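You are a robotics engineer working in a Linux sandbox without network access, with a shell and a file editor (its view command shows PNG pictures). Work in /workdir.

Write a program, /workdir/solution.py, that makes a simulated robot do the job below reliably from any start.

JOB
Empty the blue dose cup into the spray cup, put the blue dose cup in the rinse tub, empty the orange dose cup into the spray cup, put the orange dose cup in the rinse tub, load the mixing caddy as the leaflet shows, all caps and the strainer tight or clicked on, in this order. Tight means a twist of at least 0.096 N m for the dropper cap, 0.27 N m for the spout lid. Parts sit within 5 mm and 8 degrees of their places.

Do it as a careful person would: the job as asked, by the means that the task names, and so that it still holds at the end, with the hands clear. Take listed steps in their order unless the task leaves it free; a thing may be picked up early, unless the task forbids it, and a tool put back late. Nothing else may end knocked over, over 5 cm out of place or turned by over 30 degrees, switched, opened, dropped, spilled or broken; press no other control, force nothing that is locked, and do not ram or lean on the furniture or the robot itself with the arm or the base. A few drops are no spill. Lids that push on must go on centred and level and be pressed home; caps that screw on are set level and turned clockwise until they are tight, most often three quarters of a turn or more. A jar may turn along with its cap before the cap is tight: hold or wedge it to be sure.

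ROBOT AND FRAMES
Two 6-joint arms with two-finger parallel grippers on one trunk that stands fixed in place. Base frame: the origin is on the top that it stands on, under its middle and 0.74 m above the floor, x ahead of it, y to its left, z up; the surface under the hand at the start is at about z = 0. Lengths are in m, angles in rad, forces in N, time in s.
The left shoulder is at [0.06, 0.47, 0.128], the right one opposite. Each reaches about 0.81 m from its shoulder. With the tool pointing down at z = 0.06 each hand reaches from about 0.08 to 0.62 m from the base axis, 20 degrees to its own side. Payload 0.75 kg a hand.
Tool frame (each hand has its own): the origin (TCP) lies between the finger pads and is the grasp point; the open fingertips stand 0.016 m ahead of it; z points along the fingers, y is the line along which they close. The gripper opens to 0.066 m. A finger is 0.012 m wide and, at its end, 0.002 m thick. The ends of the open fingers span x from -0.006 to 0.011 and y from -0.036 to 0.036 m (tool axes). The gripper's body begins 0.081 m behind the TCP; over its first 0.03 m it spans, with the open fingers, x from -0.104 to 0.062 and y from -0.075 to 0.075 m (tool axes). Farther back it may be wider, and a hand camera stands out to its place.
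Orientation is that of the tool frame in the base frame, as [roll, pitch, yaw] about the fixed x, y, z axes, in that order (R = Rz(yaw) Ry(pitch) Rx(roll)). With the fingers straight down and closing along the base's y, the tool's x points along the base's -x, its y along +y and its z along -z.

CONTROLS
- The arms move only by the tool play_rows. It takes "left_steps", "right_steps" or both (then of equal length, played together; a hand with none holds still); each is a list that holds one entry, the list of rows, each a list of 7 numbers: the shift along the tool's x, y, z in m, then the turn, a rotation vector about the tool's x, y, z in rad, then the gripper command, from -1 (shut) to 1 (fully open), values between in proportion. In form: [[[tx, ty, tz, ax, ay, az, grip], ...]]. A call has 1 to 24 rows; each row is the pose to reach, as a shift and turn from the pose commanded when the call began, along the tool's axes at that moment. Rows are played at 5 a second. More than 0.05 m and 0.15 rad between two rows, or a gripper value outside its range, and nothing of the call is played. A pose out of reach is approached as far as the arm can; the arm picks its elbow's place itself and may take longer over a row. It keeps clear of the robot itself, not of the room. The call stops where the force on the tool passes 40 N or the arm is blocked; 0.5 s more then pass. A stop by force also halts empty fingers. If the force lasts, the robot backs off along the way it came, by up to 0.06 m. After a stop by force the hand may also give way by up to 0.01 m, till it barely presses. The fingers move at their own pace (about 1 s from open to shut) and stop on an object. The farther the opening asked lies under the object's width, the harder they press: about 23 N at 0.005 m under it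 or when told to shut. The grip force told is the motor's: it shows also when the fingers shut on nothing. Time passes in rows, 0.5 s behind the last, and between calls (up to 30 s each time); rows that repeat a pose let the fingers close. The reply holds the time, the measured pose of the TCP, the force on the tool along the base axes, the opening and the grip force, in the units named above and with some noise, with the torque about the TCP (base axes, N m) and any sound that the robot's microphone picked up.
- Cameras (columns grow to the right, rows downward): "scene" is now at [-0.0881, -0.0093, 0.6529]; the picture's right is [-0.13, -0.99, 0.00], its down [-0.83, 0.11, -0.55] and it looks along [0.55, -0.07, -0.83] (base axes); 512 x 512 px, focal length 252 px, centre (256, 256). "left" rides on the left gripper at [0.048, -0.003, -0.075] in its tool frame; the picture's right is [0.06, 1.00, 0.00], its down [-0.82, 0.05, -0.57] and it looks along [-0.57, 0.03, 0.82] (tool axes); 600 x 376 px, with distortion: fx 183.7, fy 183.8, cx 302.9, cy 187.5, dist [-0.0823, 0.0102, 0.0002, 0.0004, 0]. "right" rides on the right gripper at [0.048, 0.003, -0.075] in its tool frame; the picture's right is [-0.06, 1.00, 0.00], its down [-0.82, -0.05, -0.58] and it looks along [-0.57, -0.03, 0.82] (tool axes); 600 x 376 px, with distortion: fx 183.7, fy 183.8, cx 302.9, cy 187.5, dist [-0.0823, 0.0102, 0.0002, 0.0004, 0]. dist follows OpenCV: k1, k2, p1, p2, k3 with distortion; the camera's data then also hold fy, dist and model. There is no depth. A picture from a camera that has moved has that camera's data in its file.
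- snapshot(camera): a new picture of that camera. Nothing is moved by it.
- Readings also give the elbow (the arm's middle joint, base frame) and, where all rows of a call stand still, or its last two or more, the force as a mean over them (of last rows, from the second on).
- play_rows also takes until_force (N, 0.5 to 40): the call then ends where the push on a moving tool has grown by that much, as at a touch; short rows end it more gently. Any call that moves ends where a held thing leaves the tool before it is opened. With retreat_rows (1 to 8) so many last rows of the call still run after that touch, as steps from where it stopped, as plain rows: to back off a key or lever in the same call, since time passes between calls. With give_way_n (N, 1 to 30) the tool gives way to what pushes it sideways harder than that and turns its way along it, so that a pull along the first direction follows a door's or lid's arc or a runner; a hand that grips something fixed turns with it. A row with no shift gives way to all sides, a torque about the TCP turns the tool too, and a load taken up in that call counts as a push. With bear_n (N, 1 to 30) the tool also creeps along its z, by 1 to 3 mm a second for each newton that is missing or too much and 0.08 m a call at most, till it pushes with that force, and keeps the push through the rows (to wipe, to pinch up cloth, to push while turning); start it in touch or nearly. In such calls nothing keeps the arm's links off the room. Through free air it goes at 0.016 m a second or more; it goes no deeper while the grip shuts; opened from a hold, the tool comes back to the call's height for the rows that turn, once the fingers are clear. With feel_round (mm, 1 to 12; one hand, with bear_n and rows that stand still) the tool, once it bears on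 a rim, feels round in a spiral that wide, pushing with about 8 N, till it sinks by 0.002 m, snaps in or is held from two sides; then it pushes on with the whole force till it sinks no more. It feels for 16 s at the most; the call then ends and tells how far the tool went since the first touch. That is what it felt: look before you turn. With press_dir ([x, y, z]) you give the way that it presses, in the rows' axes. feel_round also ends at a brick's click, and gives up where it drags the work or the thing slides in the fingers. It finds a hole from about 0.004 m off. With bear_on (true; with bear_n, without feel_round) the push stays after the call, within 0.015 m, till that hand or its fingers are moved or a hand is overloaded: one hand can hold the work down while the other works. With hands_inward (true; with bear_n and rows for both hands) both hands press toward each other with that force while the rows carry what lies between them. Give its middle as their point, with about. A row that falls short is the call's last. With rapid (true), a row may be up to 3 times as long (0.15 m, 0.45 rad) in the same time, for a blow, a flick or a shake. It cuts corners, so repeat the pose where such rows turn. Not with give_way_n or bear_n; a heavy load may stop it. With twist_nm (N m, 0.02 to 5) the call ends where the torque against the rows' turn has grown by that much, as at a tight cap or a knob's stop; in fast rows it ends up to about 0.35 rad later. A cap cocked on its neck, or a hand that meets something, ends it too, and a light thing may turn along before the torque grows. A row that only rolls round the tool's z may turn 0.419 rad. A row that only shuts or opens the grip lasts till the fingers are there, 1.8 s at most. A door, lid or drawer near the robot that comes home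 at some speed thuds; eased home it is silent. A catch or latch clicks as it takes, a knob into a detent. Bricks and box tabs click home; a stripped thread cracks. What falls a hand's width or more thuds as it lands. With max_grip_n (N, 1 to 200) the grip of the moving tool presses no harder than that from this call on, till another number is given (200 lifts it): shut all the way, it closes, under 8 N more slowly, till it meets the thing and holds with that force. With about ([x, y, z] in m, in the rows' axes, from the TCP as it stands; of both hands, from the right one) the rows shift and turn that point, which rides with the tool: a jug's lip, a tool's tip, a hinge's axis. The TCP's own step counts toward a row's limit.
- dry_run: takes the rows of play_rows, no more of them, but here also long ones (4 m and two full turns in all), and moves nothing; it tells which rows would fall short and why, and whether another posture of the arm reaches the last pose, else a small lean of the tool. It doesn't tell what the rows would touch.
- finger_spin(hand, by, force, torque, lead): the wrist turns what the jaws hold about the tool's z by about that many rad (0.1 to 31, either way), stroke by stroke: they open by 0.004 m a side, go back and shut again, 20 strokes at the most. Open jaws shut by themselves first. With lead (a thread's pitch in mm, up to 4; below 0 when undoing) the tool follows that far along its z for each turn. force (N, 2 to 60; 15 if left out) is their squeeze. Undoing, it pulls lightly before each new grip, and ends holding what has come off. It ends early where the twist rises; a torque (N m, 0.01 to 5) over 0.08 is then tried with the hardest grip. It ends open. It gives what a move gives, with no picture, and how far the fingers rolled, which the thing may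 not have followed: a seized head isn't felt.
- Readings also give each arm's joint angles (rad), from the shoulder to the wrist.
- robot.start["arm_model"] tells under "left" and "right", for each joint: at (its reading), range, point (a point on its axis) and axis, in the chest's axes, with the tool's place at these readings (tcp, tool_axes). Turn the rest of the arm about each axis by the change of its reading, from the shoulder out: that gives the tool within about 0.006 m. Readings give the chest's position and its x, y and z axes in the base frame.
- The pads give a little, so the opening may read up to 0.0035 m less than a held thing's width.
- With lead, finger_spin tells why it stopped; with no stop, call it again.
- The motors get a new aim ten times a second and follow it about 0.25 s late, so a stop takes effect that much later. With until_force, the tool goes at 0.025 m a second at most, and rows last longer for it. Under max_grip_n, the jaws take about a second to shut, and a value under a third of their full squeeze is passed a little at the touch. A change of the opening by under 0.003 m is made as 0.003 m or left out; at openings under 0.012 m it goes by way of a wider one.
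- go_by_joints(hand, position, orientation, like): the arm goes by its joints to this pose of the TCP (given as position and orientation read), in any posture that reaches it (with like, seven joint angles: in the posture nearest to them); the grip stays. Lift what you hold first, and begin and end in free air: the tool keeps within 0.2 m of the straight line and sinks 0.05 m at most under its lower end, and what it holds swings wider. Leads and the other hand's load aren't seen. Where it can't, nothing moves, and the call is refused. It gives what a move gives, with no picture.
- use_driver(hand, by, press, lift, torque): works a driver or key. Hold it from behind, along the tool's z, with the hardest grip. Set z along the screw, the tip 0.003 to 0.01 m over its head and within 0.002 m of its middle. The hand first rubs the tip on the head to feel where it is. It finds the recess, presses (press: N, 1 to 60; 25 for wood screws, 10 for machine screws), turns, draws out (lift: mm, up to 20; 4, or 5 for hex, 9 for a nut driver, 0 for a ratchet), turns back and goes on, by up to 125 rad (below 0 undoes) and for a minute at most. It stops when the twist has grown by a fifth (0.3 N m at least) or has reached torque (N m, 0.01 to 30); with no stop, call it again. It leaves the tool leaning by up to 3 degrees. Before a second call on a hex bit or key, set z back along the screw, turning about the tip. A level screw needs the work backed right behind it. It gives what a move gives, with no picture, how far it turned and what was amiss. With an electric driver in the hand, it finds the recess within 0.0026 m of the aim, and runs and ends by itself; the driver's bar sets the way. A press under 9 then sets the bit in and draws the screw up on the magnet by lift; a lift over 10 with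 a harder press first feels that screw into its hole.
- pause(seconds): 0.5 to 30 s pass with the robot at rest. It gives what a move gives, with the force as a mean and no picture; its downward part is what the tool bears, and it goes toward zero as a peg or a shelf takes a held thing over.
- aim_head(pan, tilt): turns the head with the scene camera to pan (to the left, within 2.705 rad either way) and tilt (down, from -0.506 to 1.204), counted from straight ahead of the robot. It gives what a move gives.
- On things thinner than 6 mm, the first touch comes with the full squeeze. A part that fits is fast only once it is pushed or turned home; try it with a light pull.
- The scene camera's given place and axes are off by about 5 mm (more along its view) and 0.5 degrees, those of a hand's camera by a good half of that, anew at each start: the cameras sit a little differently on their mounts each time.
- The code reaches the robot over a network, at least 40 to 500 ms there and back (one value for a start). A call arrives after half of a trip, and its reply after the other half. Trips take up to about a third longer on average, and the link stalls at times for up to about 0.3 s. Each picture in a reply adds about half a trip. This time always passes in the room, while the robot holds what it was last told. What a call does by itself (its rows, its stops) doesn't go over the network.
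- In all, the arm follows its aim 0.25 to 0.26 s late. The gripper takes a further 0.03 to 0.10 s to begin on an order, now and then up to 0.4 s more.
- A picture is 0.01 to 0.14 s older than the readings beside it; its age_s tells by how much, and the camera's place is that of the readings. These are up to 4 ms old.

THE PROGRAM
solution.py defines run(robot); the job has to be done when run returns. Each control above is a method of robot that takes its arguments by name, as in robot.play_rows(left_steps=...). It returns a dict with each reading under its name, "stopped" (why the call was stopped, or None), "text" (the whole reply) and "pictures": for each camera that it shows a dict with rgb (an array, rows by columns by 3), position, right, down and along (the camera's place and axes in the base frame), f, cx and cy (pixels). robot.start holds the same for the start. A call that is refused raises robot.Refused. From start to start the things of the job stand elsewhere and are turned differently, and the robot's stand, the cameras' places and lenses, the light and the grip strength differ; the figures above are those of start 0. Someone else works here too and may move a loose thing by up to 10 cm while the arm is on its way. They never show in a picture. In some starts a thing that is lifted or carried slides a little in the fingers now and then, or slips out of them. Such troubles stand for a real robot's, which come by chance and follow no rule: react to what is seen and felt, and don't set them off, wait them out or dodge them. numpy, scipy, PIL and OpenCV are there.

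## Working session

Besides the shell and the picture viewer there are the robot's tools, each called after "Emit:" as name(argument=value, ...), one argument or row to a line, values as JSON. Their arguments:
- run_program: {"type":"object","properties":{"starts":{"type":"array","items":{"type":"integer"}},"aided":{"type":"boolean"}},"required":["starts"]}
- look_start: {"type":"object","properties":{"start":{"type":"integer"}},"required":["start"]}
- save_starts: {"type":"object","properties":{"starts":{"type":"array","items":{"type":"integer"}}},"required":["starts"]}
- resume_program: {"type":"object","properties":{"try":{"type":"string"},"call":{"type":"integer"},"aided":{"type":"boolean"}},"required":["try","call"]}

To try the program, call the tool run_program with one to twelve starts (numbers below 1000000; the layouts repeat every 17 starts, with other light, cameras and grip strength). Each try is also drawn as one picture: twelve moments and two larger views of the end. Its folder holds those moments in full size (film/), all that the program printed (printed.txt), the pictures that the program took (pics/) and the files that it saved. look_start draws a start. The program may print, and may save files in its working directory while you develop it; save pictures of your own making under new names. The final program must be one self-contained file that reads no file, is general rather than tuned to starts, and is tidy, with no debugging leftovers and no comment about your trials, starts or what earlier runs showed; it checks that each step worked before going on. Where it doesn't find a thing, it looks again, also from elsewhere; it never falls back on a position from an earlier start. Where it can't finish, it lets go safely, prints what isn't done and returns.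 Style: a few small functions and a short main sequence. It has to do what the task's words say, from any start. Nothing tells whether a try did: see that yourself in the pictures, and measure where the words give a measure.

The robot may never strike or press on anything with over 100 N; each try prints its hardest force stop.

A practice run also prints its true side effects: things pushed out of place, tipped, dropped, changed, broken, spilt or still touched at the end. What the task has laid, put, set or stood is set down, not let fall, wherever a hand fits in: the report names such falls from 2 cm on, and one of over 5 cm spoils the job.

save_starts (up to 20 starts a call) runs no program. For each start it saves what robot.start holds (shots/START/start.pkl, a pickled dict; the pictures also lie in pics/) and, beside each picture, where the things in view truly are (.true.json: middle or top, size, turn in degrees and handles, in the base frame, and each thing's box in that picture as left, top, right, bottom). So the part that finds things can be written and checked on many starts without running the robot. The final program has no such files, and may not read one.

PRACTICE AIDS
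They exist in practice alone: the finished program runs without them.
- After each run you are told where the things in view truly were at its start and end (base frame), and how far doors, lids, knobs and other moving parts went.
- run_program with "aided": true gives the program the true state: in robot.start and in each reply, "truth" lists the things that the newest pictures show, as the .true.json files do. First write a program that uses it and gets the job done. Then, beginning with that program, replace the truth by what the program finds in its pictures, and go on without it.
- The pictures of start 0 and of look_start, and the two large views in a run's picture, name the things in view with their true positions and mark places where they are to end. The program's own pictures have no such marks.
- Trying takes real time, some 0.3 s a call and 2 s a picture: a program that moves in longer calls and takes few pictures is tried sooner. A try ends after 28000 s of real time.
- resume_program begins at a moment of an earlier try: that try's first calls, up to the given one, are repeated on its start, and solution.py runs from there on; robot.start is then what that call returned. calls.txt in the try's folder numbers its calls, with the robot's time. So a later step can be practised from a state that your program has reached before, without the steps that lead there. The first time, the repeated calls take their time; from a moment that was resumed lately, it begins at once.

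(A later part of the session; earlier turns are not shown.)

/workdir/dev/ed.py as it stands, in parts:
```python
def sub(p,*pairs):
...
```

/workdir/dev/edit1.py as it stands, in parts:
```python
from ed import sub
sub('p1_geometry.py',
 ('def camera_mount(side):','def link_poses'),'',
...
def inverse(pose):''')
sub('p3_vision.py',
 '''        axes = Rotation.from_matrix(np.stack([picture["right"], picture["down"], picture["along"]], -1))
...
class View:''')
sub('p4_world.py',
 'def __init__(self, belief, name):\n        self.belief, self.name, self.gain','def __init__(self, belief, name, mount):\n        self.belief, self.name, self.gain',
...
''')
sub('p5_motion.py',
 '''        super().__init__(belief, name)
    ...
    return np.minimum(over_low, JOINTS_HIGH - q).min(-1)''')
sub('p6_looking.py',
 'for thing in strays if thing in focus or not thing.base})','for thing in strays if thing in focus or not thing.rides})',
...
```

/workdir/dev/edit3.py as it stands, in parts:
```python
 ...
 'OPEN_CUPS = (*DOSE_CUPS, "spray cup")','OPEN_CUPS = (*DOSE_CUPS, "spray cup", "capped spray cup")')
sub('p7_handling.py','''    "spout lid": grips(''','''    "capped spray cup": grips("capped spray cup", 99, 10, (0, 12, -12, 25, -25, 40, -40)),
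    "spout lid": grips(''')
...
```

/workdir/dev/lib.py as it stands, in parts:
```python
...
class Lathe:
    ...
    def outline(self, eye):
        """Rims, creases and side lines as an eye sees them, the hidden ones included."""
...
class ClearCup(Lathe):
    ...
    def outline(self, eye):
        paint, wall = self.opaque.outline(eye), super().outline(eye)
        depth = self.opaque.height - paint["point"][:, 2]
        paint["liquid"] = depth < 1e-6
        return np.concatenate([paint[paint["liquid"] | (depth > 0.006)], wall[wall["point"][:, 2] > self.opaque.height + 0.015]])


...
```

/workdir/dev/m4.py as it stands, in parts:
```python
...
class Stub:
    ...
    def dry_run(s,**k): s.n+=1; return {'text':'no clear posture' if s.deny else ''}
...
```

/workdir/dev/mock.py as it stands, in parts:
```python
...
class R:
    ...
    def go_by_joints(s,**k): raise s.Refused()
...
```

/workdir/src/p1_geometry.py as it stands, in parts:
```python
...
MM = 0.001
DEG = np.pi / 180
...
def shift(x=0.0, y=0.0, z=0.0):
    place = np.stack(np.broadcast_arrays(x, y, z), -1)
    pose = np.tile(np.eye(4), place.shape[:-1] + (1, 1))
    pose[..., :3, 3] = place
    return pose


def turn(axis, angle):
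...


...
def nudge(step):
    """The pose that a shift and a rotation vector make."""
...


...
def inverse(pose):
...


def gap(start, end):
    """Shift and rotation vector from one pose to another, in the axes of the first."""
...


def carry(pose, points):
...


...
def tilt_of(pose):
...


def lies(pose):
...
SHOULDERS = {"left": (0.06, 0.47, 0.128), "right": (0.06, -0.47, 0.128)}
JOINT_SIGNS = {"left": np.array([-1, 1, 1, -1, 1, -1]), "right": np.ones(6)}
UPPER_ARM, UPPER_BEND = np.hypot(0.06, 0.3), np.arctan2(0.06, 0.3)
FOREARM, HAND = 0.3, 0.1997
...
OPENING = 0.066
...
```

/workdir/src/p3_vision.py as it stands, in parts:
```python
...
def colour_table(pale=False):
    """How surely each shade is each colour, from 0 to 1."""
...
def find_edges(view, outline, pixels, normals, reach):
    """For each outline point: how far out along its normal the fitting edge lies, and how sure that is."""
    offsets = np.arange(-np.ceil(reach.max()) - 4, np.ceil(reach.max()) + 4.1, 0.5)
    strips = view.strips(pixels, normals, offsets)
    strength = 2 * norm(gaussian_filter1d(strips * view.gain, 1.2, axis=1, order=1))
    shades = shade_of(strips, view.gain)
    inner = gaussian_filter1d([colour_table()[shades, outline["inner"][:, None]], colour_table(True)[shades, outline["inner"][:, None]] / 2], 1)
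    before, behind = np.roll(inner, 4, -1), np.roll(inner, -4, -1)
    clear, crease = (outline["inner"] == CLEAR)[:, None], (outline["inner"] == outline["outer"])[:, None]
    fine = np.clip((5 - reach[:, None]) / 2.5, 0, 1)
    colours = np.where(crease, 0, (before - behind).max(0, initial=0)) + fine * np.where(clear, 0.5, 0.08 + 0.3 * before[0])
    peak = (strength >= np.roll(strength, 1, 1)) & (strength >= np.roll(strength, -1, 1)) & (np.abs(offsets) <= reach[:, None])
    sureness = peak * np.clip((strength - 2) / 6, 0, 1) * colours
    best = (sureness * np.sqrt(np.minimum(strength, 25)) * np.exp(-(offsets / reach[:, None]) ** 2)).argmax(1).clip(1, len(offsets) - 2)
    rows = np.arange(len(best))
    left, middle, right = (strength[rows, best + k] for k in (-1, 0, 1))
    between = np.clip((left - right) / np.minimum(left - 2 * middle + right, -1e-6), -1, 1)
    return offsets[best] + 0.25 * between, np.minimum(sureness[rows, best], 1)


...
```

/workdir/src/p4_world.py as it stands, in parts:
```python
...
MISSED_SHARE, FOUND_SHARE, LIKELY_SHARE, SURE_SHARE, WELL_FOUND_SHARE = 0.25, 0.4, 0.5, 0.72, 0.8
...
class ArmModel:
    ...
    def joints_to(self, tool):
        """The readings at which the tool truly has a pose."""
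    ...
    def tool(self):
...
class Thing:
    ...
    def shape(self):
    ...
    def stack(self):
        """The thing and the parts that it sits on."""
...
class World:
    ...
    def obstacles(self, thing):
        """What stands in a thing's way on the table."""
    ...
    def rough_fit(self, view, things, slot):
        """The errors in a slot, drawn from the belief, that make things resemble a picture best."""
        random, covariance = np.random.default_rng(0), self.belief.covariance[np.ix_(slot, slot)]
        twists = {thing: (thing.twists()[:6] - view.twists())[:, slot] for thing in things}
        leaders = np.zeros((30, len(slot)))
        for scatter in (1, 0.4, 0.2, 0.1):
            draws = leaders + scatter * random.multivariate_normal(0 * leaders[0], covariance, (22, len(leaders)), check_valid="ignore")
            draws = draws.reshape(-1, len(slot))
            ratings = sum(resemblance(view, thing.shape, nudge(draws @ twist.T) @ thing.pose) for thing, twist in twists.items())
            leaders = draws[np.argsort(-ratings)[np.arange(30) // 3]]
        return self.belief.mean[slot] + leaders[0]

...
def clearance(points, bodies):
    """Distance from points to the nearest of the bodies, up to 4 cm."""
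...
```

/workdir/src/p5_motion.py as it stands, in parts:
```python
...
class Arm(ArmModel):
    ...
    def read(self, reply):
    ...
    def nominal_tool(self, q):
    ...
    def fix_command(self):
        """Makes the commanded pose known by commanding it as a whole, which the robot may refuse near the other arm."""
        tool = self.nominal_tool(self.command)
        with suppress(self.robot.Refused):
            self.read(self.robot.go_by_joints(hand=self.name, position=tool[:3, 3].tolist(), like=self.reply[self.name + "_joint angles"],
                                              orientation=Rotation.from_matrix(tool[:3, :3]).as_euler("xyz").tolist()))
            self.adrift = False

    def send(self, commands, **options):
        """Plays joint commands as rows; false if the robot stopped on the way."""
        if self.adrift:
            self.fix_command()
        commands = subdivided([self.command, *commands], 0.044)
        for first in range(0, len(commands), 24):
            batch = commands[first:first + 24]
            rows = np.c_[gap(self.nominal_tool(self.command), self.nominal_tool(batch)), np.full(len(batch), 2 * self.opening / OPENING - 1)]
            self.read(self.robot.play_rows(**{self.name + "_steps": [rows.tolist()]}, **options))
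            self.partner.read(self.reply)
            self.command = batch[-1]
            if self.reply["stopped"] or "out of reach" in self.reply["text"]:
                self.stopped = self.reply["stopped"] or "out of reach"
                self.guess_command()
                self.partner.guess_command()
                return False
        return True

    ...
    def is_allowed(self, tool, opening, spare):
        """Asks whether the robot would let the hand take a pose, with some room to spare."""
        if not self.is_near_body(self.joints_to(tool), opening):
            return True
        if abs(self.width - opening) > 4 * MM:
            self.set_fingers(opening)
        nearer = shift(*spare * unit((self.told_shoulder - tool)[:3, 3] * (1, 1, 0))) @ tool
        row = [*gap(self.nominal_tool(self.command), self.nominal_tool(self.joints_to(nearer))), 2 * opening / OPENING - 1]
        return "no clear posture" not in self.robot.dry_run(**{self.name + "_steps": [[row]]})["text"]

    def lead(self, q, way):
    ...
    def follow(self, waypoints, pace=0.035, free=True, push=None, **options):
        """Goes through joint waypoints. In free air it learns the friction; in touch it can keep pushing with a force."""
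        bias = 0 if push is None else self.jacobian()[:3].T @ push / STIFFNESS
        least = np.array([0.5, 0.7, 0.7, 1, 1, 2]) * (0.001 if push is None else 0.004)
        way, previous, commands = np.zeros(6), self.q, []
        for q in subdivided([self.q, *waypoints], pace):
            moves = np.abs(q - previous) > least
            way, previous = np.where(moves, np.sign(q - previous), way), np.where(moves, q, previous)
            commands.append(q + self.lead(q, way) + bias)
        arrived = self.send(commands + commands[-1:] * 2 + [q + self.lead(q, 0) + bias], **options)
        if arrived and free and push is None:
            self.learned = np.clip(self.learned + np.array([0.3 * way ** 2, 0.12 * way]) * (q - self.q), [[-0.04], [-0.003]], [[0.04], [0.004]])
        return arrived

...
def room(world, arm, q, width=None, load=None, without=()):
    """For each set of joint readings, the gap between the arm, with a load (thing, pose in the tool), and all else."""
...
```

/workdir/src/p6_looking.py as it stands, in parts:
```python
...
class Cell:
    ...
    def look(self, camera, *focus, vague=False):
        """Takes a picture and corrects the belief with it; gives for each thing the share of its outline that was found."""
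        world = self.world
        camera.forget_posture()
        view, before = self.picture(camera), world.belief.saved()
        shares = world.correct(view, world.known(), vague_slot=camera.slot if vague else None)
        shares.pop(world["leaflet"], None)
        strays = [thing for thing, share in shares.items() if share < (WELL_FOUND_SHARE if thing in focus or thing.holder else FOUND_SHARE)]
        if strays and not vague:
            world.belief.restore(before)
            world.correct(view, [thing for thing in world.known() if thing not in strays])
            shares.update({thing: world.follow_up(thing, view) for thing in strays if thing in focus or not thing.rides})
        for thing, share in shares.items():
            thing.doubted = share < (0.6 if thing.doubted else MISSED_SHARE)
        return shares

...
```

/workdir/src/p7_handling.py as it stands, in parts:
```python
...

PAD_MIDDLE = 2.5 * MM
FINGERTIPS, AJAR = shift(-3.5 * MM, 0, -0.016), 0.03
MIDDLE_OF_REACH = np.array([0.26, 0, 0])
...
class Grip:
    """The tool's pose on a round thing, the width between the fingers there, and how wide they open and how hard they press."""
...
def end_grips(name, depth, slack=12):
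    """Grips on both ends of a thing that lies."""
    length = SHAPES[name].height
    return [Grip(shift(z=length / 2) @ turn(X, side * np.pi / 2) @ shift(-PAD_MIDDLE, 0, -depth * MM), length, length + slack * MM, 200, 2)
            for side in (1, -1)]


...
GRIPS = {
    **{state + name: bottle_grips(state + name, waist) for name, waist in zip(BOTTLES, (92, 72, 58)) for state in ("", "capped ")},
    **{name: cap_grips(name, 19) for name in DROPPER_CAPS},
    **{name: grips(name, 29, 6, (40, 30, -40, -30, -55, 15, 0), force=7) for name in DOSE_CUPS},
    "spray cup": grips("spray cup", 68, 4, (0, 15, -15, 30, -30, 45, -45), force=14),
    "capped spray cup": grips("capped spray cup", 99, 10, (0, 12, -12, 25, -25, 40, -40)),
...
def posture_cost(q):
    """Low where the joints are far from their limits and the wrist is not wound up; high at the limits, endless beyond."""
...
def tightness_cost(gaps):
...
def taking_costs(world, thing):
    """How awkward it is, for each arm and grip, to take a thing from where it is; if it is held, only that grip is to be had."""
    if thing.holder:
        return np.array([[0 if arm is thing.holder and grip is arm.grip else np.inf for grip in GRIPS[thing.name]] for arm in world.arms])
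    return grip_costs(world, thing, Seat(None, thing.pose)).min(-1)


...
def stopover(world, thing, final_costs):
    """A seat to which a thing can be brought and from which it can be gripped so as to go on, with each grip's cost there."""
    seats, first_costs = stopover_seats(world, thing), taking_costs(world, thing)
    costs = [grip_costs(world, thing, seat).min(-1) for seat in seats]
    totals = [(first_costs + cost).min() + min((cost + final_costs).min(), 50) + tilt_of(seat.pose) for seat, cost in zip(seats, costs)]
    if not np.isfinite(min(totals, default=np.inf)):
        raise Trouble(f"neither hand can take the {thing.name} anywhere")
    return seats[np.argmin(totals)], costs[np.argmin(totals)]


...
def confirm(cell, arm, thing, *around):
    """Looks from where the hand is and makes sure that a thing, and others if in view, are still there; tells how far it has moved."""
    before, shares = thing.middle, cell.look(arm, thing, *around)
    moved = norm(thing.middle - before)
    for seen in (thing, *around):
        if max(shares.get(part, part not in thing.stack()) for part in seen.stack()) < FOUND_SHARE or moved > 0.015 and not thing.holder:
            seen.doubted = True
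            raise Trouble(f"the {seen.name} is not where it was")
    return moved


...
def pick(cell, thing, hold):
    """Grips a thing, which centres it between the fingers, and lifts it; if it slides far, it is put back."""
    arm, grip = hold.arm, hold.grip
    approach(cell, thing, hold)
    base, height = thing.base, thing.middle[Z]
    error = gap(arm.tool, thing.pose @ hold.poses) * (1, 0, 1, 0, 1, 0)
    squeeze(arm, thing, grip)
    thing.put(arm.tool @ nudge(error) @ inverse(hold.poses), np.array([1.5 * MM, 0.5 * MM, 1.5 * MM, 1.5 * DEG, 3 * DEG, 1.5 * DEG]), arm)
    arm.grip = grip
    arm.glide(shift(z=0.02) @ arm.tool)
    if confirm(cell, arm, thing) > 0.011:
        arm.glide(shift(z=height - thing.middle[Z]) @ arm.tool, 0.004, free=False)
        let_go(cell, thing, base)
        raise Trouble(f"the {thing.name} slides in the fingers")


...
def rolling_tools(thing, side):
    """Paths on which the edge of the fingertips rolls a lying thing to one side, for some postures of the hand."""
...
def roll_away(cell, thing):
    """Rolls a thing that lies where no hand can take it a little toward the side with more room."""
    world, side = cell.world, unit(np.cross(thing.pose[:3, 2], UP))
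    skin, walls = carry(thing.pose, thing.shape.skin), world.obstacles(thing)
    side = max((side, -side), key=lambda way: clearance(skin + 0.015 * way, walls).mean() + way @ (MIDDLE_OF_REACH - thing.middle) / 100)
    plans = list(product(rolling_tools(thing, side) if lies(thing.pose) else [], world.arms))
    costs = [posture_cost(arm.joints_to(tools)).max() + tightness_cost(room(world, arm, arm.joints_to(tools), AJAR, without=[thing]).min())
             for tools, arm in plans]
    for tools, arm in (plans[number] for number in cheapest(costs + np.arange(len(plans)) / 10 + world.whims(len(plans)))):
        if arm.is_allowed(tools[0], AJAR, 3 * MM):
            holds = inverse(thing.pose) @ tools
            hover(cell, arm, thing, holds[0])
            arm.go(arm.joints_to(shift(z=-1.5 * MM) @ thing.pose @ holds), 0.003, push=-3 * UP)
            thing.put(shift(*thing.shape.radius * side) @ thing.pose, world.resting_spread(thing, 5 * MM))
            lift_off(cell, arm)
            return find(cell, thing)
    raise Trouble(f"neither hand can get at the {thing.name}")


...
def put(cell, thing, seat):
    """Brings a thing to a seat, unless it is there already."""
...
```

```bash
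cd /workdir/dev; export OMP_NUM_THREADS=1; python3 - <<'EOF'
from ed import sub
sub('p1_geometry.py','''JOINT_SIGNS = {"left": np.array([-1, 1, 1, -1, 1, -1]), "right": np.ones(6)}
''','')
sub('p3_vision.py','''    inner = gaussian_filter1d([colour_table()[shades, outline["inner"][:, None]], colour_table(True)[shades, outline["inner"][:, None]] / 2], 1)
''','''    sure, pale = (colour_table(pale)[shades, outline["inner"][:, None]] for pale in (False, True))
    inner = gaussian_filter1d([sure, pale / 2], 1)
''','''    best = (sureness * np.sqrt(np.minimum(strength, 25)) * np.exp(-(offsets / reach[:, None]) ** 2)).argmax(1).clip(1, len(offsets) - 2)
    rows = np.arange(len(best))
''','''    merit = sureness * np.sqrt(np.minimum(strength, 25)) * np.exp(-(offsets / reach[:, None]) ** 2)
    rows, best = np.arange(len(merit)), merit.argmax(1).clip(1, len(offsets) - 2)
''')
sub('p4_world.py','''            draws = leaders + scatter * random.multivariate_normal(0 * leaders[0], covariance, (22, len(leaders)), check_valid="ignore")
            draws = draws.reshape(-1, len(slot))
''','''            jitter = random.multivariate_normal(0 * leaders[0], covariance, (22, len(leaders)), check_valid="ignore")
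            draws = (leaders + scatter * jitter).reshape(-1, len(slot))
''')
sub('p5_motion.py','''        with suppress(self.robot.Refused):
            self.read(self.robot.go_by_joints(hand=self.name, position=tool[:3, 3].tolist(), like=self.reply[self.name + "_joint angles"],
                                              orientation=Rotation.from_matrix(tool[:3, :3]).as_euler("xyz").tolist()))
''','''        angles = Rotation.from_matrix(tool[:3, :3]).as_euler("xyz")
        with suppress(self.robot.Refused):
            self.read(self.robot.go_by_joints(hand=self.name, position=tool[:3, 3].tolist(), orientation=angles.tolist(),
                                              like=self.reply[self.name + "_joint angles"]))
''','''            rows = np.c_[gap(self.nominal_tool(self.command), self.nominal_tool(batch)), np.full(len(batch), 2 * self.opening / OPENING - 1)]
            self.read(self.robot.play_rows(**{self.name + "_steps": [rows.tolist()]}, **options))
''','''            self.read(self.robot.play_rows(**self.rows_to(batch, self.opening), **options))
''','''    def send(self, commands, **options):''','''    def rows_to(self, commands, opening):
        """Joint commands as the robot takes them: steps from the commanded pose, with the fingers' opening."""
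        steps = gap(self.nominal_tool(self.command), self.nominal_tool(commands))
        return {self.name + "_steps": [np.c_[steps, np.full(len(steps), 2 * opening / OPENING - 1)].tolist()]}

    def send(self, commands, **options):''','''        row = [*gap(self.nominal_tool(self.command), self.nominal_tool(self.joints_to(nearer))), 2 * opening / OPENING - 1]
        return "no clear posture" not in self.robot.dry_run(**{self.name + "_steps": [[row]]})["text"]
''','''        return "no clear posture" not in self.robot.dry_run(**self.rows_to(self.joints_to(nearer[None]), opening))["text"]
''','''            self.learned = np.clip(self.learned + np.array([0.3 * way ** 2, 0.12 * way]) * (q - self.q), [[-0.04], [-0.003]], [[0.04], [0.004]])
''','''            lesson = np.array([0.3 * way ** 2, 0.12 * way]) * (q - self.q)
            self.learned = np.clip(self.learned + lesson, [[-0.04], [-0.003]], [[0.04], [0.004]])
''')
sub('p6_looking.py','''        strays = [thing for thing, share in shares.items() if share < (WELL_FOUND_SHARE if thing in focus or thing.holder else FOUND_SHARE)]
''','''        strays = [thing for thing, share in shares.items()
                  if share < (WELL_FOUND_SHARE if thing in focus or thing.holder else FOUND_SHARE)]
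''')
sub('p7_handling.py','''    return [Grip(shift(z=length / 2) @ turn(X, side * np.pi / 2) @ shift(-PAD_MIDDLE, 0, -depth * MM), length, length + slack * MM, 200, 2)
            for side in (1, -1)]
''','''    return [Grip(shift(z=length / 2) @ turn(X, side * np.pi / 2) @ shift(-PAD_MIDDLE, 0, -depth * MM),
                 length, length + slack * MM, force=200, cost=2) for side in (1, -1)]
''','''        return np.array([[0 if arm is thing.holder and grip is arm.grip else np.inf for grip in GRIPS[thing.name]] for arm in world.arms])
''','''        return np.where([[arm is thing.holder and grip is arm.grip for grip in GRIPS[thing.name]] for arm in world.arms], 0, np.inf)
''','''    totals = [(first_costs + cost).min() + min((cost + final_costs).min(), 50) + tilt_of(seat.pose) for seat, cost in zip(seats, costs)]
''','''    totals = [(first_costs + cost).min() + min((cost + final_costs).min(), 50) + tilt_of(seat.pose)
              for seat, cost in zip(seats, costs)]
''','''        if max(shares.get(part, part not in thing.stack()) for part in seen.stack()) < FOUND_SHARE or moved > 0.015 and not thing.holder:
''','''        share = max(shares.get(part, part not in thing.stack()) for part in seen.stack())
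        if share < FOUND_SHARE or moved > 0.015 and not thing.holder:
''','''    thing.put(arm.tool @ nudge(error) @ inverse(hold.poses), np.array([1.5 * MM, 0.5 * MM, 1.5 * MM, 1.5 * DEG, 3 * DEG, 1.5 * DEG]), arm)
''','''    thing.put(arm.tool @ nudge(error) @ inverse(hold.poses), GRIP_SPREAD, arm)
''','''PAD_MIDDLE = 2.5 * MM
''','''PAD_MIDDLE, GRIP_SPREAD = 2.5 * MM, np.array([1.5 * MM, 0.5 * MM, 1.5 * MM, 1.5 * DEG, 3 * DEG, 1.5 * DEG])
''','''    skin, walls = carry(thing.pose, thing.shape.skin), world.obstacles(thing)
    side = max((side, -side), key=lambda way: clearance(skin + 0.015 * way, walls).mean() + way @ (MIDDLE_OF_REACH - thing.middle) / 100)
    plans = list(product(rolling_tools(thing, side) if lies(thing.pose) else [], world.arms))
    costs = [posture_cost(arm.joints_to(tools)).max() + tightness_cost(room(world, arm, arm.joints_to(tools), AJAR, without=[thing]).min())
             for tools, arm in plans]
''','''    skin, walls, inward = carry(thing.pose, thing.shape.skin), world.obstacles(thing), MIDDLE_OF_REACH - thing.middle
    side = max((side, -side), key=lambda way: clearance(skin + 0.015 * way, walls).mean() + way @ inward / 100)
    plans = list(product(rolling_tools(thing, side) if lies(thing.pose) else [], world.arms))
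    paths = [(arm, arm.joints_to(tools)) for tools, arm in plans]
    costs = [posture_cost(q).max() + tightness_cost(room(world, arm, q, AJAR, without=[thing]).min()) for arm, q in paths]
''')
EOF
python3 build.py; python3 lint.py 134; sed -n '120,175p' tr.py; cat su.sh
```

```text
unused arg facing eye
long correct 28
398 135 FINGERS = [(sign, Block((z0, x0, x1, *sorted((sign * y0, sign * y1))), (z1, x2, x3, *sorted((sign * y2, sign * y3))), spacing=spacing))
1023 135 """Of a thing's believed pose, the seat that it was last brought to and resting poses near by, takes the one that fits best."""
1061 135 carry(pose, thing.shape.middle[None]) + circle(16) * (4 * MM + (thing.shape.reach if lies(pose) else thing.shape.radius))))
1338 135 q = arm.joints_to(shift(*target) @ turn(Z, heading) @ turn(Y, np.pi - tilt) @ turn(Z, roll) @ shift(-0.02, 0, -distance * farther))
1395 135 return sorted((arm for arm in self.arms if not self.world.load_of(arm)), key=lambda arm: norm(arm.told_shoulder[:3, 3] - near))
1743 135 """Looks from where the hand is and makes sure that a thing, and others if in view, are still there; tells how far it has moved."""
2095 135 gaps = np.minimum(room(world, twist.arm, q, twist.grip.opening, without=[cap]), 8 * MM + 0.3 * np.minimum(limit_room(q), 0)).min(0)
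_ho=lib.hollowness
def ho(*a):
    r=_ho(*a); note('hollowness %.2f'%r); return r
lib.hollowness=ho
wrap(lib,'find_open_end')
#!/bin/bash
# su.sh RUN [starts]: summary of troubles
r=$1; shift
for d in $(if [ $# -gt 0 ]; then for s in "$@"; do echo /workdir/runs/${r}_start$s; done; else ls -d /workdir/runs/${r}_start*; fi); do echo "== $(basename $d) $(grep -c . $d/out.txt)"; grep -E "STEP|TROUBLE|GIVING|STOPPED|Traceback|Error|DONE" $d/out.txt | grep -v "torque grew" | sed -E 's/; the commanded pose.*//; s/ real [0-9]+//; s/  +/ /g' | awk '/STEP/{s=$0; next} {if(s){print s; s=""} k=$0; sub(/^\[[ 0-9]*\]/,"",k); if(k==p){n++}else{if(n)print "   x" n+1; n=0; print "   " $0}; p=k} END{if(n)print "   x" n+1}' | cut -c1-150; done
```

```bash
cd /workdir; cp -r src bak/src_044; cp dev/lib.py bak/lib_044.py; cat solution.py
```

```text
import sys
sys.path.insert(0,'/workdir/dev')
from full import run
```

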